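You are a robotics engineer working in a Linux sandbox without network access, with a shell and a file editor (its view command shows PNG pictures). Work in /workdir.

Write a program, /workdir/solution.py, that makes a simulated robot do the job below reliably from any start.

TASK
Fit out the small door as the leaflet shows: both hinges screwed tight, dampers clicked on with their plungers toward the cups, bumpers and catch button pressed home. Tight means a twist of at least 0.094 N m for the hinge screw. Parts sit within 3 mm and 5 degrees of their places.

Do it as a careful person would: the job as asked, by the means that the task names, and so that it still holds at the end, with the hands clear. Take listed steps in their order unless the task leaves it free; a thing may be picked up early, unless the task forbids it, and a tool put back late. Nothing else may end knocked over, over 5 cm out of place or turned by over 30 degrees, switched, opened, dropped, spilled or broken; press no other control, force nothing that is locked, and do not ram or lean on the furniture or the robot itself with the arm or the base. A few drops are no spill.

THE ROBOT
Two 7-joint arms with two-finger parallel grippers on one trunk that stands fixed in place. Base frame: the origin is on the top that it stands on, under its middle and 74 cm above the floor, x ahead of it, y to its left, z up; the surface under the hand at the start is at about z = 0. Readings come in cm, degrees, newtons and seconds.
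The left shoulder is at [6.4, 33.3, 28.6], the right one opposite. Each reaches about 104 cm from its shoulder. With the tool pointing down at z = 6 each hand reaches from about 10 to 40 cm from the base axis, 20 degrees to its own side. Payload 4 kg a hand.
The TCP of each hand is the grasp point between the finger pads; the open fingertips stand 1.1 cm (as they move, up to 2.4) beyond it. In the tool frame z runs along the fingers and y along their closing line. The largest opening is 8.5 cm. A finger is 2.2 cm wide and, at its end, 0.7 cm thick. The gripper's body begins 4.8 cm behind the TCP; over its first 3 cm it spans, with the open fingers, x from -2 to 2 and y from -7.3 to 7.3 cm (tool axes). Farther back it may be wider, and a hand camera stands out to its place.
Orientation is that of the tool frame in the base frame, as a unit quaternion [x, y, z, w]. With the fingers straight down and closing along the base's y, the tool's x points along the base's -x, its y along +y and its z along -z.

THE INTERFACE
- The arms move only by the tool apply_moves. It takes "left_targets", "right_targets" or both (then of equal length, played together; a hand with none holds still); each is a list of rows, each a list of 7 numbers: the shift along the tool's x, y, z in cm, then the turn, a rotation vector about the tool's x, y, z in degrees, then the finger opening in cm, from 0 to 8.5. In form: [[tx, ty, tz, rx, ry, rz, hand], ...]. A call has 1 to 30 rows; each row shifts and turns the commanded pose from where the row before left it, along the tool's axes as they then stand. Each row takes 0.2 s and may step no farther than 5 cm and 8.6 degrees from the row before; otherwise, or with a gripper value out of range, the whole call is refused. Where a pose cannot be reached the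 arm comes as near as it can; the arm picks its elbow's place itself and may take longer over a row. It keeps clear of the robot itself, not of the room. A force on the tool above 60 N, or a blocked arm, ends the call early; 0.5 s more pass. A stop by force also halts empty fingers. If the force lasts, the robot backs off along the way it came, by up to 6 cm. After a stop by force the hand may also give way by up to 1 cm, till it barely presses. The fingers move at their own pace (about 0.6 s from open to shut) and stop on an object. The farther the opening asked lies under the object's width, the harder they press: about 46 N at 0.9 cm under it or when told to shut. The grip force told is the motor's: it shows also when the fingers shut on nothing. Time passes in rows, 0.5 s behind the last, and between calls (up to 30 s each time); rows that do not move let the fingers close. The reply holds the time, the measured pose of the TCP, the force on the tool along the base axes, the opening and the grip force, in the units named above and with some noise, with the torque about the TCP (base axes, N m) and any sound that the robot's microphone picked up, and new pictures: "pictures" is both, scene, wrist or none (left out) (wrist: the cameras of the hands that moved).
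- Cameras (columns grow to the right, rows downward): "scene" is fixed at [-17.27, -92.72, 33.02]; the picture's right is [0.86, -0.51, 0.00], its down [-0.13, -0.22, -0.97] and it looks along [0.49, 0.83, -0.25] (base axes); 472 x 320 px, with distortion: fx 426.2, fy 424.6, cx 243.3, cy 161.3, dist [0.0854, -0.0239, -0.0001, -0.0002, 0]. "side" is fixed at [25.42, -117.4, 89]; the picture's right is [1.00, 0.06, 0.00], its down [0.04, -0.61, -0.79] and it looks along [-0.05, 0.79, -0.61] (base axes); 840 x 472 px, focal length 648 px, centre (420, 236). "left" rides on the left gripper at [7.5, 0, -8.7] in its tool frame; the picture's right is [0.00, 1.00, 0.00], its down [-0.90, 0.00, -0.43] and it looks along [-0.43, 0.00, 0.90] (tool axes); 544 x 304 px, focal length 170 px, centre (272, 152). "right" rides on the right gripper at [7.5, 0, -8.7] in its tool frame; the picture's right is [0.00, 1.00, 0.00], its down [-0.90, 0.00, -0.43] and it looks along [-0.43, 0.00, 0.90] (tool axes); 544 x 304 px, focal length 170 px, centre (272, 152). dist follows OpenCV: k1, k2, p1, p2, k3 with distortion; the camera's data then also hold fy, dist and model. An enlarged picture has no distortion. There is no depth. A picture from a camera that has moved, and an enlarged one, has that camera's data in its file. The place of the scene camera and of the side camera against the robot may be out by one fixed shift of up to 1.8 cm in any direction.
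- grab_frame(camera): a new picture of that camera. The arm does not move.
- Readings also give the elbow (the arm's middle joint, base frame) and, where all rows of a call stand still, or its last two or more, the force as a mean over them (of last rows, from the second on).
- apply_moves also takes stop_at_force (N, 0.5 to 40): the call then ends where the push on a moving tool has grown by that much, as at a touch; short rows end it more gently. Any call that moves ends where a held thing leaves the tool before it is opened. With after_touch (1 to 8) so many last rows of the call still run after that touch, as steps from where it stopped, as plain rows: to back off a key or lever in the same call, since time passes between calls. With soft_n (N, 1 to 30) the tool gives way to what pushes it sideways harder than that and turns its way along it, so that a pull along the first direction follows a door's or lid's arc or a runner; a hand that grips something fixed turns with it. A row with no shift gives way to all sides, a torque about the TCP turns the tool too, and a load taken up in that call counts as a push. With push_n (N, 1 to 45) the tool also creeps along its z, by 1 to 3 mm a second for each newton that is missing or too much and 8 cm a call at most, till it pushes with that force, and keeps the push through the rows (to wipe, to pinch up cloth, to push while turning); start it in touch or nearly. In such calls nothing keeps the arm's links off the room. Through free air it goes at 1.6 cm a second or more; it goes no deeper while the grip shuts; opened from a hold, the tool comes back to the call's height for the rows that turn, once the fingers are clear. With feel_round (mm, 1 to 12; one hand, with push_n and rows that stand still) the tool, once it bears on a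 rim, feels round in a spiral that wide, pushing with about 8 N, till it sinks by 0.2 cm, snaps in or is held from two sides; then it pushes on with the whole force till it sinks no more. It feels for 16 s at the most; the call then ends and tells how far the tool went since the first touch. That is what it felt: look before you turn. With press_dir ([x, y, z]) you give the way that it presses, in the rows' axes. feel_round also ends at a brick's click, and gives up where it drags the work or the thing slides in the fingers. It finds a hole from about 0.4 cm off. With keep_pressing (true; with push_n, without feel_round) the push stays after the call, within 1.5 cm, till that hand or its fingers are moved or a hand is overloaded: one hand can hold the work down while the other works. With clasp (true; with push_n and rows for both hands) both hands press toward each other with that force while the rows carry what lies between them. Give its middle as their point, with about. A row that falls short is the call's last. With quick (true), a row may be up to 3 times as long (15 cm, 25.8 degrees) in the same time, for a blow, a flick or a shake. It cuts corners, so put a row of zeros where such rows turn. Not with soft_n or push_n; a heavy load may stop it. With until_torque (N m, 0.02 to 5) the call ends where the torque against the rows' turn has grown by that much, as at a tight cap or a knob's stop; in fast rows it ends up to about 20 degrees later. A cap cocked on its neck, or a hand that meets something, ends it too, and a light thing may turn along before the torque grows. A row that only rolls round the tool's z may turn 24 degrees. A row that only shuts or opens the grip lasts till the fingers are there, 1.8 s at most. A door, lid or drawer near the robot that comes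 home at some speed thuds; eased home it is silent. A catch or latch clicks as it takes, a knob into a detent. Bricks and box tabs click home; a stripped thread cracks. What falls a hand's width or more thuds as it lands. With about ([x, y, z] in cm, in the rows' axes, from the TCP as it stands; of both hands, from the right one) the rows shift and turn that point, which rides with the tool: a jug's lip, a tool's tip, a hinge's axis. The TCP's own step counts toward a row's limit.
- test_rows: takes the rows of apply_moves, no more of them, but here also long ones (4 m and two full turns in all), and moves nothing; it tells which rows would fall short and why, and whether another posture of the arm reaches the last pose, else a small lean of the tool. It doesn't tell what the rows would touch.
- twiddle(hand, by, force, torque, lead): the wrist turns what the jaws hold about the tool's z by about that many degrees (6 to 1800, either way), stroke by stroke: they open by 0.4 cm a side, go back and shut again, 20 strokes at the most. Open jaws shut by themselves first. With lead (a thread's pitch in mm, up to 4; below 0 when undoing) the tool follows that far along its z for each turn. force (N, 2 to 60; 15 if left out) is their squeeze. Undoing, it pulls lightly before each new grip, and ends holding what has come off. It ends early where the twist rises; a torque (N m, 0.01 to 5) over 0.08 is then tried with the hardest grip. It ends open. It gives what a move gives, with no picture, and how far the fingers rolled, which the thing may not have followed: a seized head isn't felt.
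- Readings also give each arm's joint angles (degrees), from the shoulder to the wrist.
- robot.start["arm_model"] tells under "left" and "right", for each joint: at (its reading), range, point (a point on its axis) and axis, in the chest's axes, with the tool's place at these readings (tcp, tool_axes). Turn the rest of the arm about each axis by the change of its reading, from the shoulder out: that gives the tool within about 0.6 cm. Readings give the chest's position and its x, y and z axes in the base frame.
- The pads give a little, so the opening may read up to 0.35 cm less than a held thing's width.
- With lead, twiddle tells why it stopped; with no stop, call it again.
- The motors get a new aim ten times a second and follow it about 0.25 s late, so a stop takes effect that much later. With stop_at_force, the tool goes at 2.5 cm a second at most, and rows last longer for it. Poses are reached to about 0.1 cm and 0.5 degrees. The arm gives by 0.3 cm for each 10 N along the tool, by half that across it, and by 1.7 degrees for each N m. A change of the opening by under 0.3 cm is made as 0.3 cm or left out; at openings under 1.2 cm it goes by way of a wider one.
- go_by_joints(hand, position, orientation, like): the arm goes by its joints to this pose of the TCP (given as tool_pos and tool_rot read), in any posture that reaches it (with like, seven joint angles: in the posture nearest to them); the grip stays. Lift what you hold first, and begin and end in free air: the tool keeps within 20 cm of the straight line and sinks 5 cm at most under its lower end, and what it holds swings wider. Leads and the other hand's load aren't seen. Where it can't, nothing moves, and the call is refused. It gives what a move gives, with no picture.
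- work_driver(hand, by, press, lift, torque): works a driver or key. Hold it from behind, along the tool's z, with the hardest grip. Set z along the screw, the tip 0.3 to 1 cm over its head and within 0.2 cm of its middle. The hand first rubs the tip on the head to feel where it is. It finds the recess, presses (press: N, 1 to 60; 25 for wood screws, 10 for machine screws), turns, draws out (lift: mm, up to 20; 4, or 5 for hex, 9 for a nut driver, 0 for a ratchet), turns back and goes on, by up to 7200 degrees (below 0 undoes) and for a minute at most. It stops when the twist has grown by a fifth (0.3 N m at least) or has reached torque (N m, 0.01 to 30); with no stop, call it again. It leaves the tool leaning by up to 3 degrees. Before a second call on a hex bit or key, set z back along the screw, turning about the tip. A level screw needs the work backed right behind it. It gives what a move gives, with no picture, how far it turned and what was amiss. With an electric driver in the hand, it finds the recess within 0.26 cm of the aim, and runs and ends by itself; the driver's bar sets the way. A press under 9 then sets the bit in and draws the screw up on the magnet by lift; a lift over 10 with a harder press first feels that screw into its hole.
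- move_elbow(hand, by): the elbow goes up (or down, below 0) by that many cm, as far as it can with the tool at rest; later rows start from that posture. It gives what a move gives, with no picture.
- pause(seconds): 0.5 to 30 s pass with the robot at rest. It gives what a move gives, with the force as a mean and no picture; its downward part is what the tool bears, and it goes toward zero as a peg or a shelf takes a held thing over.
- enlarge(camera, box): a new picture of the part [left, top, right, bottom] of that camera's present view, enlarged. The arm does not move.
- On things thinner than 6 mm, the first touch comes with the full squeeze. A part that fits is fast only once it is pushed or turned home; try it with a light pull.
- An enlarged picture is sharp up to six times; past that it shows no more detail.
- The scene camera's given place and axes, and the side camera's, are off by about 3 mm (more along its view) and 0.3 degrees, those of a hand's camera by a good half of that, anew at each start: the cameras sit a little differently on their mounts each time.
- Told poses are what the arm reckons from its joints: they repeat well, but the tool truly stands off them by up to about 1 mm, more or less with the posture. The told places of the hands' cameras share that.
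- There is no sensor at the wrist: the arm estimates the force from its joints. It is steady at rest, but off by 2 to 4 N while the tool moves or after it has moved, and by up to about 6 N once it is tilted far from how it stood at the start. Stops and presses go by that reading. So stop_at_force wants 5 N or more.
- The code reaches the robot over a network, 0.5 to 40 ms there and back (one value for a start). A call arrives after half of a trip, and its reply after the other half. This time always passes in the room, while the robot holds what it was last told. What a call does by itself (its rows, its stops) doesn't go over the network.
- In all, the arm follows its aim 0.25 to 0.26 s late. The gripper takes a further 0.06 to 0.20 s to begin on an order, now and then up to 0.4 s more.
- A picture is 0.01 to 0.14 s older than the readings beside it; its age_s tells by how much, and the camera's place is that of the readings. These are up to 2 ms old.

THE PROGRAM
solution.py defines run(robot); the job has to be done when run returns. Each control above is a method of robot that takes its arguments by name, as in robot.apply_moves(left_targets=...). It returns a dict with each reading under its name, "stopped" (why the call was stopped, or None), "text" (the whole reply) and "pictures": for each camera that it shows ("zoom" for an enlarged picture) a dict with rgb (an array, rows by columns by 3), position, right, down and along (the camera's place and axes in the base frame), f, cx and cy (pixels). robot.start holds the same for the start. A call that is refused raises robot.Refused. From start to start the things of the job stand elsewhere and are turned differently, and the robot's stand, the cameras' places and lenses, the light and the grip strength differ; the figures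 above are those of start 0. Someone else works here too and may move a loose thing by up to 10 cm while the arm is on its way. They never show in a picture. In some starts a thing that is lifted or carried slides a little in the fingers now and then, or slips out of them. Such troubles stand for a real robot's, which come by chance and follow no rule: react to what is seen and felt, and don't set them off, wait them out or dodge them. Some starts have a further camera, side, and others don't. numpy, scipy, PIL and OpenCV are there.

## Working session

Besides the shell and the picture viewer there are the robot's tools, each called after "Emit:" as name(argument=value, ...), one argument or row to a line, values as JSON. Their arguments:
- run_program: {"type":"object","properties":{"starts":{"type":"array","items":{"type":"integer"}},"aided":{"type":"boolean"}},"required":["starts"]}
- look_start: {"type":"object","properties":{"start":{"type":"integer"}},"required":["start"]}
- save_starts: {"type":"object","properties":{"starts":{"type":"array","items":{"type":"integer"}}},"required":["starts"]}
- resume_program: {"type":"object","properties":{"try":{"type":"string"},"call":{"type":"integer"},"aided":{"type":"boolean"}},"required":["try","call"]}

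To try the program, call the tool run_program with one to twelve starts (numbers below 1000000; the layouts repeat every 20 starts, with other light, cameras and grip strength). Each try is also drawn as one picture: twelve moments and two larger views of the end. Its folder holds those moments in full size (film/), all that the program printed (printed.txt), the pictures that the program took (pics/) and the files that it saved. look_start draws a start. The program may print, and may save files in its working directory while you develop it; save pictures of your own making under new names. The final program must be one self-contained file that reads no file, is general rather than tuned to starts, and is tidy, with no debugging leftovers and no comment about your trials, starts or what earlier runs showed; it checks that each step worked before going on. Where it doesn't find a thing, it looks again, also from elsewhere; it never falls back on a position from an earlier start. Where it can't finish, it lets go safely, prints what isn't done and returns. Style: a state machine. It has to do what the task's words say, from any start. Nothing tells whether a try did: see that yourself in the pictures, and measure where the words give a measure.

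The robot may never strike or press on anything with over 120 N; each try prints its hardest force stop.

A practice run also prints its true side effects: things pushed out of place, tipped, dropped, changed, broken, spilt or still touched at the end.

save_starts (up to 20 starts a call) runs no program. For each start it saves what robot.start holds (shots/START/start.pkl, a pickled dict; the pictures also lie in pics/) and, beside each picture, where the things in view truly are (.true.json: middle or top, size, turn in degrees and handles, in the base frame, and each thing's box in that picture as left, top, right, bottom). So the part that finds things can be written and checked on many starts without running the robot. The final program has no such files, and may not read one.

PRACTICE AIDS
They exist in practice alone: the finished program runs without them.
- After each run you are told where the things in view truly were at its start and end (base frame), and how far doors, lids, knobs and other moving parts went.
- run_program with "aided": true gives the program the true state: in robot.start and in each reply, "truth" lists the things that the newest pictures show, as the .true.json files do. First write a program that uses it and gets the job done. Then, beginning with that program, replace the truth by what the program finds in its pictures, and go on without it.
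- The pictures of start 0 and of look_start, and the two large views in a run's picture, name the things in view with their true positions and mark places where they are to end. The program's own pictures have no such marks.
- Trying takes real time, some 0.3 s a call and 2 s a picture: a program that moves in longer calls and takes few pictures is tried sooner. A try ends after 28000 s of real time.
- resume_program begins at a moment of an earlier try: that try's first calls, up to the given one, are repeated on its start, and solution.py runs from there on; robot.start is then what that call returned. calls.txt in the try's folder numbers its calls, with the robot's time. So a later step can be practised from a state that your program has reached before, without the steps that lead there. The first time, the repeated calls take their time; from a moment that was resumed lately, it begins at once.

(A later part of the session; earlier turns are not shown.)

```bash
cd /workdir; ls -la . src tools; wc -l src/*.py; cat src/a_core.py src/b_arm.py
```

```text
.:
total 108
drwxr-xr-x  9 agent agent  4096 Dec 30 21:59 .
drwxr-xr-x 22 root  root   4096 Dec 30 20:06 ..
drwxr-xr-x  2 agent agent  4096 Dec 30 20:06 pics
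drwxr-xr-x 55 agent agent  4096 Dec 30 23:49 runs
drwxr-xr-x 22 agent agent  4096 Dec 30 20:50 shots
-rw-r--r--  1 agent agent 71464 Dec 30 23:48 solution.py
drwxr-xr-x  2 agent agent  4096 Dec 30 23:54 src
drwxr-xr-x  3 agent agent  4096 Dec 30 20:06 start0
drwxr-xr-x  2 agent agent  4096 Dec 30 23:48 tools
drwxr-xr-x  2 agent agent  4096 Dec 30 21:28 view

src:
total 116
drwxr-xr-x 2 agent agent  4096 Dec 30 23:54 .
drwxr-xr-x 9 agent agent  4096 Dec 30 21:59 ..
-rw-r--r-- 1 agent agent  4141 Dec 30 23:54 a_core.py
-rw-r--r-- 1 agent agent  8723 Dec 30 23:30 b_arm.py
-rw-r--r-- 1 agent agent  8922 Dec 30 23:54 c_shapes.py
-rw-r--r-- 1 agent agent  7388 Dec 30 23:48 d_eye.py
-rw-r--r-- 1 agent agent  4594 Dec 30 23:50 e_door.py
-rw-r--r-- 1 agent agent  6125 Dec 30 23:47 f_fit.py
-rw-r--r-- 1 agent agent  5272 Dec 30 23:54 g_find.py
-rw-r--r-- 1 agent agent  5036 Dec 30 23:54 h_pegs.py
-rw-r--r-- 1 agent agent  6069 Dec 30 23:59 h_things.py
-rw-r--r-- 1 agent agent 13007 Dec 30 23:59 i_room.py
-rw-r--r-- 1 agent agent  5632 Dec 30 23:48 j_survey.py
-rw-r--r-- 1 agent agent  2760 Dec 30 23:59 k_handle.py

tools:
total 100
drwxr-xr-x 2 agent agent 4096 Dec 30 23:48 .
drwxr-xr-x 9 agent agent 4096 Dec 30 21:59 ..
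-rw-r--r-- 1 agent agent 2604 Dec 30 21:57 ba.py
-rw-r--r-- 1 agent agent 2665 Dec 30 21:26 base.py
-rw-r--r-- 1 agent agent 4255 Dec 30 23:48 dbg.py
-rw-r--r-- 1 agent agent 1499 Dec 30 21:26 e1.py
-rw-r--r-- 1 agent agent 2470 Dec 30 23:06 e10.py
-rw-r--r-- 1 agent agent 1679 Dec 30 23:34 e11.py
-rw-r--r-- 1 agent agent 1247 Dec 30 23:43 e12.py
-rw-r--r-- 1 agent agent  306 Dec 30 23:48 e13.py
-rw-r--r-- 1 agent agent 2261 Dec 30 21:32 e2.py
-rw-r--r-- 1 agent agent 1151 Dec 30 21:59 e3.py
-rw-r--r-- 1 agent agent 1001 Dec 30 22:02 e4.py
-rw-r--r-- 1 agent agent 2392 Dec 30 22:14 e5.py
-rw-r--r-- 1 agent agent 1223 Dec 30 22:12 e6.py
-rw-r--r-- 1 agent agent 1119 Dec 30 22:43 e7.py
-rw-r--r-- 1 agent agent 3374 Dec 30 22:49 e8.py
-rw-r--r-- 1 agent agent 2132 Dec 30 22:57 e9.py
-rw-r--r-- 1 agent agent  557 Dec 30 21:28 grid.py
-rw-r--r-- 1 agent agent 4063 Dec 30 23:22 lv.py
-rw-r--r-- 1 agent agent 1379 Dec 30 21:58 meas.py
-rwxr-xr-x 1 agent agent  237 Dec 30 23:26 mk
-rw-r--r-- 1 agent agent  605 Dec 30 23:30 mock.py
-rw-r--r-- 1 agent agent  826 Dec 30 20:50 truth.py
  134 src/a_core.py
  195 src/b_arm.py
  175 src/c_shapes.py
  156 src/d_eye.py
   96 src/e_door.py
  103 src/f_fit.py
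  120 src/g_find.py
   85 src/h_pegs.py
  121 src/h_things.py
  233 src/i_room.py
  110 src/j_survey.py
   43 src/k_handle.py
 1571 total
"""Fits out the small door: hinges, screws, dampers, bumpers and catch button.

Lengths are in cm, angles in degrees and forces in N, all in the base frame unless said otherwise.
"""
import heapq
from functools import cached_property, lru_cache
from itertools import groupby, product

import cv2
import numpy as np
from scipy import ndimage
from scipy.optimize import least_squares
from scipy.spatial import ConvexHull
from scipy.spatial.transform import Rotation

# ----------------------------------------------------------------------------- geometry

UP = np.array([0.0, 0.0, 1.0])
DOWN = np.diag([-1.0, 1.0, -1.0])      # fingers straight down, closing along y


def unit(v):
    v = np.asarray(v, float)
    return v / np.maximum(np.linalg.norm(v, axis=-1, keepdims=True), 1e-9)


def turn(axis, degrees):
    """The matrix of a turn about a unit axis."""
    x, y, z = axis
    k = np.array([[0.0, -z, y], [z, 0.0, -x], [-y, x, 0.0]])
    a = np.radians(degrees)
    return np.eye(3) + np.sin(a) * k + (1.0 - np.cos(a)) * (k @ k)


def rot_x(degrees):
    return turn((1.0, 0.0, 0.0), degrees)


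def rot_y(degrees):
    return turn((0.0, 1.0, 0.0), degrees)


def rot_z(degrees):
    return turn((0.0, 0.0, 1.0), degrees)


def from_vector(v):
    return turn(unit(v), np.linalg.norm(v))


def to_vector(rot):
    return np.degrees(cv2.Rodrigues(np.ascontiguousarray(rot))[0].ravel())


def swing(a, b):
    """The rotation vector of the shortest turn that takes direction a to b."""
    c = np.array([a[1] * b[2] - a[2] * b[1], a[2] * b[0] - a[0] * b[2], a[0] * b[1] - a[1] * b[0]])
    return unit(c) * np.degrees(np.arctan2(np.linalg.norm(c), np.dot(a, b)))


def wrap(degrees):
    return (degrees + 180.0) % 360.0 - 180.0


def heading(v):
    return float(np.degrees(np.arctan2(v[1], v[0])))


def level(degrees):
    """The level unit vector with this heading."""
    return rot_z(degrees)[:, 0]


def aim(yaw, pitch=0.0):
    """A tool orientation: the camera looks toward yaw, the fingers lean that way by pitch."""
    return rot_z(yaw) @ rot_y(-pitch) @ DOWN


class Pose:
    """A place and an orientation."""

    def __init__(self, pos, rot=np.eye(3)):
        self.pos, self.rot = np.array(pos, float), np.array(rot, float)

    def __matmul__(self, other):
        return Pose(self.at(other.pos), self.rot @ other.rot)

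    def inverse(self):
        return Pose(-self.rot.T @ self.pos, self.rot.T)

    def at(self, local):
        return np.asarray(local, float) @ self.rot.T + self.pos

    def local(self, points):
        return (np.asarray(points, float) - self.pos) @ self.rot

    def shifted(self, shift):
        return Pose(self.pos + shift, self.rot)

    def raised(self, height):
        return self.shifted(height * UP)

    def backed(self, distance):
        return self.shifted(-distance * self.rot[:, 2])

    def nudged(self, shift=(0.0, 0.0, 0.0), turned=(0.0, 0.0, 0.0)):
        """Shifted, and turned about its own origin, in the base's axes."""
        return Pose(self.pos + shift, from_vector(turned) @ self.rot)

    @property
    def yaw(self):
        return heading(self.rot[:, 0])


def lean_and_yaw(rot):
    """A tool orientation as a lean (a rotation vector) and the yaw that it would have upright."""
    lean = swing(-UP, rot[:, 2])
    return lean, heading(-(from_vector(-lean) @ rot)[:, 0])


def between(a, b, extra_turns=0, stride=4.0, twist=7.5):
    """Tool poses from a (left out) to b: place, lean and yaw each change evenly."""
    (lean_a, yaw_a), (lean_b, yaw_b) = lean_and_yaw(a.rot), lean_and_yaw(b.rot)
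    yaw = wrap(yaw_b - yaw_a) + 360.0 * extra_turns
    angle = np.hypot(yaw, np.linalg.norm(lean_b - lean_a)) + 0.3 * np.linalg.norm(lean_b - lean_a)
    angle += abs(yaw) * 0.1 * min(1.0, np.linalg.norm(lean_b - lean_a) / 30.0)
    count = int(np.ceil(max(np.linalg.norm(b.pos - a.pos) / stride, angle / twist, 1e-6)))
    return [Pose(a.pos + s * (b.pos - a.pos),
                 from_vector(lean_a + s * (lean_b - lean_a)) @ aim(yaw_a + s * yaw))
            for s in np.arange(1, count + 1) / count]


class Failed(Exception):
    """A step did not work."""


# ----------------------------------------------------------------------------- arms

class Kinematics:
    """The joints of one arm, to foresee what it can reach and which way its wrist must roll."""

    def __init__(self, model, chest):
        self.rest = np.array(model["at"])
        self.low, self.high = np.array(model["range"]).T
        self.points = chest.at(model["point"])
        self.axes = np.array([unit(chest.rot @ a) for a in model["axis"]])
        axes = Rotation.from_matrix(np.array(model["tool_axes"]).T).as_matrix()
        self.tool = chest @ Pose(model["tcp"], axes)
        self.shoulder = np.r_[self.points[0, :2], self.points[1, 2]]
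        self.wrist_length = np.linalg.norm(self.points[5] - self.tool.pos)
        self.senses = np.where(np.arange(7) % 2, 1.0, -np.sign(self.axes[0, 2]))
        self.upper_arm, self.forearm = np.linalg.norm(np.diff(self.points[[1, 3, 5]], axis=0), axis=1)

    def forward(self, joints):
        """The tool's pose and the Jacobian (cm and degrees, per degree)."""
        rot, shift = np.eye(3), np.zeros(3)
        points, axes = np.empty((7, 3)), np.empty((7, 3))
        for i in range(7):
            points[i], axes[i] = rot @ self.points[i] + shift, rot @ self.axes[i]
            rot = rot @ turn(self.axes[i], joints[i] - self.rest[i])
            shift = points[i] - rot @ self.points[i]
        tool = Pose(shift, rot) @ self.tool
        return tool, np.vstack([np.radians(np.cross(axes, tool.pos - points)).T, axes.T])

    def follow(self, joints, poses, rounds=2):
        """The joints after tracking poses with the least motion, and the least room to a limit."""
        joints, room = np.array(joints, float), np.inf
        for pose in poses:
            for _ in range(rounds):
                tool, jac = self.forward(joints)
                error = np.r_[pose.pos - tool.pos, to_vector(pose.rot @ tool.rot.T)]
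                step = jac.T @ np.linalg.solve(jac @ jac.T + 1e-3 * np.eye(6), error)
                joints += step * min(1.0, 40.0 / (np.abs(step).max() + 1e-9))
            room = min(room, np.min(joints - self.low), np.min(self.high - joints), 25.0 - np.abs(step).max())
        return joints, room

    def posture(self, poses):
        """The joints (with the wrist plain, and flipped over), the wrists and the elbows
        that take the tool to some poses with the elbow raised."""
        pos, rot = np.array([pose.pos for pose in poses]), np.array([pose.rot for pose in poses])
        wrist = pos - self.wrist_length * rot[:, :, 2]
        length, way = np.linalg.norm(wrist - self.shoulder, axis=1), unit(wrist - self.shoulder)
        side = unit(np.cross(UP, way))
        along = (self.upper_arm ** 2 - self.forearm ** 2 + length ** 2) / (2.0 * length)
        out = np.sqrt(np.maximum(self.upper_arm ** 2 - along ** 2, 0.0))
        elbow = self.shoulder + along[:, None] * way + out[:, None] * np.cross(way, side)
        upper, fore = unit(elbow - self.shoulder), unit(wrist - elbow)
        pivot = unit(np.cross(fore, rot[:, :, 2]))
        pivot *= np.sign(np.sum(pivot * side, axis=1))[:, None]

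        def angle(a, b, axis):
            return np.degrees(np.arctan2(np.sum(np.cross(a, b) * axis, axis=1), np.sum(a * b, axis=1)))

        joints = [angle(side, np.array([0.0, 1.0, 0.0]), UP), angle(UP, upper, side), 0.0 * length,
                  angle(upper, fore, side), angle(side, pivot, fore), angle(fore, rot[:, :, 2], pivot),
                  angle(-pivot, rot[:, :, 1], rot[:, :, 2])]
        plain = np.column_stack(joints) * self.senses
        return np.array([plain, wrap(plain * (1, 1, 1, 1, 1, -1, 1) + (0, 0, 0, 0, 180, 0, 180))]), wrist, elbow

    @staticmethod
    def easy(joints):
        return np.all(np.abs(joints) < (150.0, 120.0, 90.0, 141.5, 163.0, 110.0, 163.0), axis=-1) & (joints[..., 3] > 25.0)

    def comfortable(self, joints):
        """Whether the wrist's joints have room left for fine work."""
        return np.all(np.abs(joints[4:]) < self.high[4:] - (8.0, 4.0, 8.0))

    def reaches(self, poses):
        """Which poses are within easy reach."""
        joints, wrist, _ = self.posture(poses)
        return self.easy(joints).any(0) & (np.linalg.norm((wrist - self.shoulder)[:, :2], axis=1) > 16.0)

    def lead(self, joints, a, b):
        """The poses from a to b with the wrist rolling the way that its limit allows,
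        and the joints at their end; None where there is no such way."""
        wanted = min(4.0, np.min(np.minimum(joints - self.low, self.high - joints)) - 1.0)
        for extra in (0, -1, 1):
            poses = between(a, b, extra)
            if len(poses) < 50:
                end, room = self.follow(joints, poses)
                if room > wanted:
                    return poses, end
        return None


class Arm:
    """One arm with its newest readings and the pose that it was last told to take."""

    def __init__(self, robot, name):
        self.robot, self.name = robot, name
        start = robot.start
        chest = Pose(start["chest position"], np.array(start["chest axes"]).T)
        self.kin = Kinematics(start["arm_model"][name], chest)
        self.reply = start
        self.opening = 8.5
        self.goal, self.free_moves = self.pose, 5

    def reading(self, key):
        return np.array(self.reply[f"{self.name}_{key}"], float)

    @property
    def pose(self):
        return Pose(self.reading("tool_pos"), Rotation.from_quat(self.reading("tool_rot")).as_matrix())

    @property
    def gap(self):
        return float(self.reading("finger_gap"))

    @property
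    def force(self):
        return self.reading("ft_force")

    @property
    def joints(self):
        return self.reading("joint angles")

    def heard(self, word):
        return word in self.reply["text"].lower()

    def take(self, reply):
        """Takes the reply of a call that left the commanded pose unknown."""
        self.reply = reply
        self.goal, self.free_moves = self.pose, 0
        return reply

    def off(self, pose):
        """How far the tool is from a pose, as distance and angle."""
        step = self.pose.inverse() @ pose
        return np.linalg.norm(step.pos), np.linalg.norm(to_vector(step.rot))

    def rows(self, poses):
        rows, last = [], self.goal
        for pose in poses:
            step = last.inverse() @ pose
            rows.append([*map(float, step.pos), *map(float, to_vector(step.rot)), self.opening])
            last = pose
        return rows

    def play(self, poses, **options):
        """Moves through poses; tells whether the last one was reached unhindered."""
        for first in range(0, len(poses), 30):
            part = poses[first:first + 30]
            self.reply = self.robot.apply_moves(**{f"{self.name}_targets": self.rows(part)}, **options)
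            distance, angle = self.off(part[-1])
            if self.reply["stopped"] or "push_n" in options or distance > 0.8 or angle > 3.0:
                self.take(self.reply)
                return False
            self.goal = part[-1]
        return True

    def line(self, pose, stride=4.0, **options):
        return self.play(between(self.goal, pose, 0, stride), **options)

    def fly(self, poses, **options):
        """A move in free air. The joints stick a little, so only the mean error is taken out."""
        if not self.play(poses, **options):
            return False
        self.free_moves += 1
        error = self.goal.inverse() @ self.pose
        share = 1.0 / min(self.free_moves + 1, 8)
        self.goal = self.goal @ Pose(share * error.pos, from_vector(share * to_vector(error.rot)))
        return True

    def hold_still(self, count=1, **options):
        return self.play([self.goal] * count, **options)

    def rest(self, seconds=0.5):
        self.reply = self.robot.pause(seconds=seconds)

    def grip(self, opening):
        self.opening = float(opening)
        self.hold_still()
        return self.gap

    def would_reach(self, poses):
        """Asks the robot whether it can follow poses."""
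        some = [poses[round(k)] for k in np.linspace(0, len(poses) - 1, min(len(poses), 30))]
        return "short" not in self.robot.test_rows(**{f"{self.name}_targets": self.rows(some)})["text"]

    def swing_to(self, pose, joints):
        """Goes to a pose by the joints; tells whether it could."""
        try:
            self.reply = self.robot.go_by_joints(
                hand=self.name, position=pose.pos.tolist(), like=joints.tolist(),
                orientation=Rotation.from_matrix(pose.rot).as_quat().tolist())
        except self.robot.Refused:
            return False
        self.take(self.reply)
        return self.off(pose)[0] < 1.0
```

```bash
cd /workdir; cat src/c_shapes.py src/d_eye.py
```

```text
# ----------------------------------------------------------------------------- shapes

def corners(xs, ys, zs):
    return np.array([[x, y, z] for x in xs for y in ys for z in zs], float)


def ring(x, y, z, radius, count):
    """Points round a level circle, and its directions there."""
    angles = np.arange(count) * 2.0 * np.pi / count
    cos, sin, zero = np.cos(angles), np.sin(angles), np.zeros(count)
    return np.column_stack([x + radius * cos, y + radius * sin, z + zero]), np.column_stack([-sin, cos, zero])


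def stretch(a, b, step):
    """Points along a straight edge, and its direction there."""
    count = max(1, round(np.linalg.norm(b - a) / step))
    return a + np.outer((np.arange(count) + 0.5) / count, b - a), np.tile(unit(b - a), (count, 1))


class Solid:
    """A shape made of boxes (xs, ys, zs) and round pieces (x, y, z, radius, higher z, radius),
    with circles (x, y, z, radius) marked on it. Its edges are sampled a step apart."""

    def __init__(self, boxes=(), rounds=(), circles=(), step=0.15):
        self.rounds, self.step = rounds, step
        self.blocks = [corners(*box) for box in boxes]
        edges = [stretch(block[i], block[i | bit], step)
                 for block in self.blocks for i in range(8) for bit in (1, 2, 4) if not i & bit]
        circles = set(circles)
        for x, y, z0, r0, z1, r1 in rounds:
            self.blocks.append(np.vstack([ring(x, y, z0, r0, 16)[0], ring(x, y, z1, r1, 16)[0]]))
            circles |= {(x, y, z0, r0), (x, y, z1, r1)}
        edges += [ring(*circle, max(10, int(6.3 * circle[3] / step))) for circle in sorted(circles)]
        self.points, self.tangents = (np.vstack(column) for column in zip(*edges))
        faces = [np.unique(ConvexHull(block).equations.round(6), axis=0) for block in self.blocks]
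        self.first_faces = np.cumsum([0] + [len(f) for f in faces[:-1]])
        self.normals, self.offsets = np.vstack(faces)[:, :3], -np.vstack(faces)[:, 3] - 0.005
        self.corners = np.vstack(self.blocks)
        self.middles = np.array([(block.max(0) + block.min(0)) / 2 for block in self.blocks])
        self.halves = np.array([np.ptp(block, axis=0) / 2 for block in self.blocks])

    def entry(self, eye, points):
        """The share of the way from an eye to each point at which the shape is met; inf if never."""
        toward = (points - eye) @ self.normals.T + 1e-12
        share = (self.offsets - self.normals @ eye) / toward
        enter = np.maximum.reduceat(np.where(toward < 0, share, -np.inf), self.first_faces, axis=1)
        leave = np.minimum.reduceat(np.where(toward > 0, share, np.inf), self.first_faces, axis=1)
        return np.where((enter < leave) & (leave > 0), enter, np.inf).min(1)

    def edges(self, eye):
        """The edge points that an eye sees, their directions, the direction across each
        edge, and whether that leads out of the outline (1), into it (-1) or neither (0)."""
        edges = [(self.points, self.tangents)]
        for x, y, z0, r0, z1, r1 in self.rounds:
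            away, slope = eye[:2] - (x, y), (r1 - r0) / (z1 - z0)
            cosine = (r0 + slope * (eye[2] - z0)) / max(np.linalg.norm(away), 1e-6)
            for sign in (-1.0, 1.0) if abs(cosine) < 1.0 else ():
                out = level(heading(away) + sign * np.degrees(np.arccos(cosine)))
                edges.append(stretch(r0 * out + (x, y, z0), r1 * out + (x, y, z1), 0.7 * self.step))
        points, tangents = (np.vstack(column) for column in zip(*edges))
        across = np.cross(tangents, unit(points - eye))
        seen = (self.entry(eye, points) > 1.0 - 0.04 / np.linalg.norm(eye)) & (np.linalg.norm(across, axis=1) > 0.3)
        points, tangents, across = points[seen], tangents[seen], unit(across[seen])
        inner, outer = (np.isfinite(self.entry(eye, points + s * 0.4 * self.step * across)) for s in (-1, 1))
        return points, tangents, across, inner.astype(float) - outer


class Body:
    """A shape at a pose."""

    def __init__(self, solid, pose):
        self.solid, self.pose = solid, pose

    @property
    def blocks(self):
        return [self.pose.at(block) for block in self.solid.blocks]

    def hides(self, eye, points):
        return self.solid.entry(self.pose.local(eye), self.pose.local(points)) < 1.0


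def span(half):
    return -half, half


def fingertip(gap):
    """How far the fingertips stand beyond the TCP at an opening."""
    return 2.4 - 5.715 + np.sqrt(5.715 ** 2 - (gap / 2.0 - 0.55) ** 2)


PAD = 1.1                 # half the width of a finger's pad
PAD_THICKNESS = 0.75


@lru_cache(maxsize=None)
def fingers(gap):
    """The pads, the links behind them and the palm, in the tool frame."""
    tip, half = fingertip(gap), gap / 2.0
    boxes = []
    for x, inner, outer, low, high in ((PAD, 0.0, PAD_THICKNESS, 0.0, 3.8), (0.8, 0.7, 1.5, 0.55, 4.0),
                                       (2.0, 0.0, 3.2, 3.7, 5.4), (2.0, 0.0, 4.7 - 0.4 * half, 5.4, tip + 7.0)):
        boxes += [(span(x), (s * (half + inner), s * (half + outer)), (tip - high, tip - low)) for s in (-1, 1)]
    return Solid(boxes + [(span(2.0), span(max(6.4, half + 3.0)), (-8.5, -5.8))], step=5.0)


# The door: the origin is the middle of its top face, the cups lie toward -y.
DOOR_TOP = 1.9
HINGE_SEATS = np.array([[-8.5, -8.1, 0.0], [8.5, -8.1, 0.0]])       # between each hinge's screw holes
CUPS = np.array([[-8.5, -9.05, 0.0], [8.5, -9.05, 0.0]])
SCREW_HOLES = np.array([[-10.9, -8.1, 0.0], [-6.1, -8.1, 0.0], [6.1, -8.1, 0.0], [10.9, -8.1, 0.0]])
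BUMPER_HOLES = np.array([[-12.5, 9.3, 0.0], [12.5, 9.3, 0.0]])
BUTTON_HOLE = np.array([0.0, 9.3, 0.0])
DOOR_HOLES = np.vstack([SCREW_HOLES, BUMPER_HOLES, BUTTON_HOLE])
HOLE_RADIUS = 0.24
DOOR = Solid([(span(15.0), span(11.3), (-DOOR_TOP, 0.0))], step=0.8)

# The boards that the parts come on, and the block with the screwdrivers: the origin is on top.
BOARD_TOP, RAIL_TOP = 2.2, 3.4
SCREW_BOARD = Solid([(span(5.5), span(8.5), (-BOARD_TOP, 0.0))], step=0.5)
HINGE_BOARD = Solid([(span(11.0), span(8.5), (-BOARD_TOP, 0.0))], step=0.5)
BLOCK_TOP = 7.0
BLOCK = Solid([(span(3.5), span(9.5), (-BLOCK_TOP, 0.0))], step=0.5)

# The leaflet: the origin is the middle of its foot; it leans back toward x.
LEAFLET = Solid([((0.0, 0.3), span(21.0), (0.0, 32.5))], step=1.0)
LEAFLET_LEAN = 35.5
LEAFLET_ZONE = Solid([((-0.5, 8.0), span(26.0), (-2.0, 33.0))], step=100.0)

# The screwdrivers: the origin is on top of the handle; the electric one's bar lies along x.
DRIVER_TOP, DRIVER_LENGTH = 22.6, 22.0
DRIVER = Solid([(span(2.1), span(2.1), (-13.4, 0.0))], step=0.4)
HAND_DRIVER_TOP = 19.6
HAND_DRIVER = Solid(rounds=[(0.0, 0.0, -10.0, 1.2, 0.0, 1.5)], step=0.4)

# A hinge: the origin is on top of its flange, between the screw holes; x runs along its arm.
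FLANGE = 0.25
FLANGE_HOLES = np.array([[0.0, -2.4, 0.0], [0.0, 2.4, 0.0]])
ARM_TOP = 1.53
HINGE = Solid([((1.45, 7.9), span(0.75), (0.2, ARM_TOP)),
               (span(0.91), (1.55, 3.11), (-FLANGE, 0.0)), (span(0.91), (-3.11, -1.55), (-FLANGE, 0.0))],
              [(0.95, 0.0, -FLANGE, 1.85, 0.0, 1.85), (0.95, 0.0, -1.38, 1.72, -FLANGE, 1.72)],
              [(0.95, 0.0, 0.0, 1.55), (0.0, -2.4, 0.0, 0.3), (0.0, 2.4, 0.0, 0.3)], step=0.25)

# A damper: the origin is on top of its body; x runs toward the plunger.
DAMPER = Solid([(span(1.6), span(1.1), (-1.2, 0.0)), ((1.6, 2.8), span(0.7), (-0.95, -0.2)),
                (span(1.4), (0.8, 1.1), (-2.0, -1.2)), (span(1.4), (-1.1, -0.8), (-2.0, -1.2))], step=0.2)


STEM = 0.5                # how thick the stem of a screw, bumper or button is


class Peg:
    """A screw, bumper or button. Its origin is the middle of its head, and its stem runs along -z.
    It lies at one of some tilts (rests), or stands in its board with the origin so high above it."""

    def __init__(self, name, radius, head, crown, stem, rests, stands):
        self.name, self.radius, self.head, self.rests, self.stands = name, radius, head, rests, stands
        self.top, self.tip = head / 2 + crown[0], head / 2 + stem
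        self.length = self.top + self.tip
        rounds = [(0.0, 0.0, -head / 2, radius, head / 2, radius), (0.0, 0.0, head / 2, radius, self.top, crown[1])]
        self.solid = Solid(rounds=[(0.0, 0.0, -self.tip, STEM / 2, -head / 2, STEM / 2)] + rounds, step=0.1)
        self.cap = Solid(rounds=[(0.0, 0.0, -stands, STEM / 2, -head / 2, STEM / 2)] + rounds, step=0.1)

    def lying(self, place, tilt, yaw):
        """Its pose on a surface: tilted from upright, with the stem toward yaw."""
        rot = rot_z(yaw) @ rot_y(-tilt)
        return Pose(place - UP * (self.solid.corners @ rot[2]).min(), rot)


SCREW = Peg("screw", 0.45, 0.28, (0.2, 0.28), 1.3, (80.0, 180.0), 0.66)
BUMPER = Peg("bumper", 0.6, 0.56, (0.14, 0.48), 0.9, (90.0, 67.0, 180.0), 0.48)
BUTTON = Peg("catch button", 0.9, 0.5, (0.1, 0.8), 0.9, (52.0, 90.0, 180.0), 0.45)
PEGS = (SCREW, BUMPER, BUTTON)


# ----------------------------------------------------------------------------- the hand and its camera

CAMERA = Pose([7.5, 0.0, -8.7], np.array([[0.0, 1.0, 0.0], [-0.9027, 0.0, -0.4303], [-0.4303, 0.0, 0.9027]]).T)


class View:
    """A picture of a hand's camera."""

    def __init__(self, picture, mount, white, gap):
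        self.rgb, self.white = np.float32(picture["rgb"]), white
        self.told = Pose(picture["position"], np.column_stack([picture[k] for k in ("right", "down", "along")]))
        self.camera = self.told @ mount
        self.tool = self.told @ CAMERA.inverse()
        self.f = picture["f"]
        self.centre = np.array([picture["cx"], picture["cy"]]) - 0.5
        self.gap = gap

    def balanced(self, white):
        """The same view with another colour taken for white."""
        self.white = white
        self.__dict__.pop("tones", None)
        return self

    def pixels(self, points):
        local = self.camera.local(points)
        return self.centre + self.f * local[..., :2] / np.maximum(local[..., 2:], 1e-3)

    def rays(self, pixels):
        flat = (np.asarray(pixels, float) - self.centre) / self.f
        return np.concatenate([flat, np.ones(flat.shape[:-1] + (1,))], -1) @ self.camera.rot.T

    def on_plane(self, pixels, height):
        rays = self.rays(pixels)
        return self.camera.pos + rays * (height - self.camera.pos[2]) / rays[..., 2:]

    def scale(self, point):
        """Pixels to a cm at a point."""
        return self.f / self.camera.local(point)[2]

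    def cover(self, blocks, grow=0):
        """Where convex blocks appear in the picture."""
        mask = np.zeros(self.rgb.shape[:2], np.uint8)
        for block in blocks:
            hull = cv2.convexHull(np.clip(self.pixels(block) * 16, -3e5, 3e5).astype(np.int32))
            cv2.fillConvexPoly(mask, hull, 1, shift=4)
        return cv2.dilate(mask, disc(grow)) > 0 if grow else mask > 0

    @property
    def fingers(self):
        return Body(fingers(round(self.gap, 1)), self.tool)

    @cached_property
    def unhidden(self):
        """Where the hand's own fingers are not in the way."""
        return ~self.cover(self.fingers.blocks, int(0.012 * self.f))

    @cached_property
    def tones(self):
        """Logarithms of the brightness, of red against blue, and of green against both."""
        red, green, blue = cv2.split(np.log(cv2.GaussianBlur(self.rgb, (0, 0), 0.6) + 5.0))
        return cv2.merge([(red + green + blue) / 3.0, red - blue - self.white[0],
                          green - (red + blue) / 2.0 - self.white[1]])


def disc(radius):
    size = 2 * int(round(radius)) + 1
    return cv2.getStructuringElement(cv2.MORPH_ELLIPSE, (size, size))


class Plan:
    """A view laid onto a level plane: columns run along the base's x, rows along its y."""

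    def __init__(self, view, height, centre, reach, step):
        self.view, self.height, self.step = view, height, step
        reach = np.broadcast_to(reach, 2)
        self.corner = np.asarray(centre, float)[:2] - reach
        columns, rows = (2 * reach / step).astype(int) + 1
        rot, offset = view.camera.rot, np.r_[self.corner, height] - view.camera.pos
        lens = np.array([[view.f, 0, view.centre[0]], [0, view.f, view.centre[1]], [0, 0, 1]])
        self.warp = lens @ np.column_stack([step * rot[0], step * rot[1], offset @ rot])
        self.size = (int(columns), int(rows))
        self.rgb = self.lay(view.rgb, cv2.BORDER_REPLICATE)
        depth = np.add.outer(self.warp[2, 1] * np.arange(rows), self.warp[2, 0] * np.arange(columns))
        self.seen = (self.lay(view.unhidden.astype(np.float32)) > 0.99) & (depth + self.warp[2, 2] > 0)

    def lay(self, image, border=cv2.BORDER_CONSTANT):
        flags = cv2.INTER_LINEAR | cv2.WARP_INVERSE_MAP
        return cv2.warpPerspective(image, self.warp, self.size, flags=flags, borderMode=border)

    def cover(self, blocks):
        """Where convex blocks appear in the plan."""
        mask = np.zeros(self.size[::-1], np.uint8)
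        for block in blocks:
            eye = self.view.camera.pos
            flat = eye[:2] + (block[:, :2] - eye[:2]) * (eye[2] - self.height) / np.maximum(eye[2] - block[:, 2:], 0.5)
            hull = cv2.convexHull(np.int32((flat - self.corner) / self.step * 16))
            cv2.fillConvexPoly(mask, hull, 1, shift=4)
        return mask > 0

    def point(self, column, row):
        return np.r_[self.corner + self.step * np.array([column, row]), self.height]


def piece_together(tiles, axis):
    """Joins pictures along an axis, with their exposures evened out."""
    for k in range(1, len(tiles)):
        ours, theirs = np.take(tiles[k], 1, axis), np.take(tiles[k - 1], -2, axis)
        tiles[k] = tiles[k] * np.float32(np.median((theirs + 1.0) / (ours + 1.0)))
    return np.concatenate(tiles, axis)


class Eye:
    """A hand's camera, with the error of its mount and its colour cast once they are known."""

    SIZE = np.array([544.0, 304.0])

    def __init__(self, arm):
        self.arm = arm
        self.focal = arm.robot.start["pictures"][arm.name]["f"]
        self.mount, self.white = Pose(np.zeros(3)), np.zeros(2, np.float32)

    @staticmethod
    def station(point, distance, rot, above=15.0):
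        """The tool pose that sees a point from a distance, so many degrees above the picture's middle."""
        ray = rot @ CAMERA.rot @ rot_x(above)[:, 2]
        return Pose(np.asarray(point) - distance * ray - rot @ CAMERA.pos, rot)

    def look(self, points, margin=0.0, density=0.0):
        """A view enlarged to hold some points and a margin; it is pieced together where it takes
        several pictures to give so many pixels to a cm."""
        local = (self.arm.pose @ CAMERA @ self.mount).local(np.atleast_2d(points))
        depth = np.maximum(local[:, 2:], 1.0)
        pixels = self.SIZE / 2 + self.focal * local[:, :2] / depth
        low = np.clip((pixels - self.focal * margin / depth).min(0), 0, self.SIZE - 2)
        high = np.clip((pixels + self.focal * margin / depth).max(0), low + 1, self.SIZE)
        zoom = np.clip(max(np.min(self.SIZE / (high - low)), density * np.median(depth) / self.focal), 1.01, 6.0)
        tiles = np.clip(np.ceil((high - low) * zoom / self.SIZE - 0.1), 1, np.floor(zoom)).astype(int)
        tile = self.SIZE / zoom
        low = np.clip((low + high - tiles * tile) / 2, 0, self.SIZE - tiles * tile)
        first, rows = None, []
        for row in range(tiles[1]):
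            rows.append([])
            for column in range(tiles[0]):
                corner = low + tile * (column, row)
                box = [float(v) for v in (*corner, *np.minimum(corner + tile, self.SIZE))]
                picture = self.arm.robot.enlarge(camera=self.arm.name, box=box)["pictures"]["zoom"]
                first = first or picture
                scale = first["f"] / picture["f"]
                shift = [first[k] - scale * picture[k] for k in ("cx", "cy")] - self.SIZE * (column, row)
                warp = np.column_stack([scale * np.eye(2), shift])
                rows[-1].append(cv2.warpAffine(np.float32(picture["rgb"]), warp, (544, 304),
                                               borderMode=cv2.BORDER_REPLICATE))
        return View({**first, "rgb": piece_together([piece_together(row, 1) for row in rows], 0)},
                    self.mount, self.white, self.arm.gap)
```

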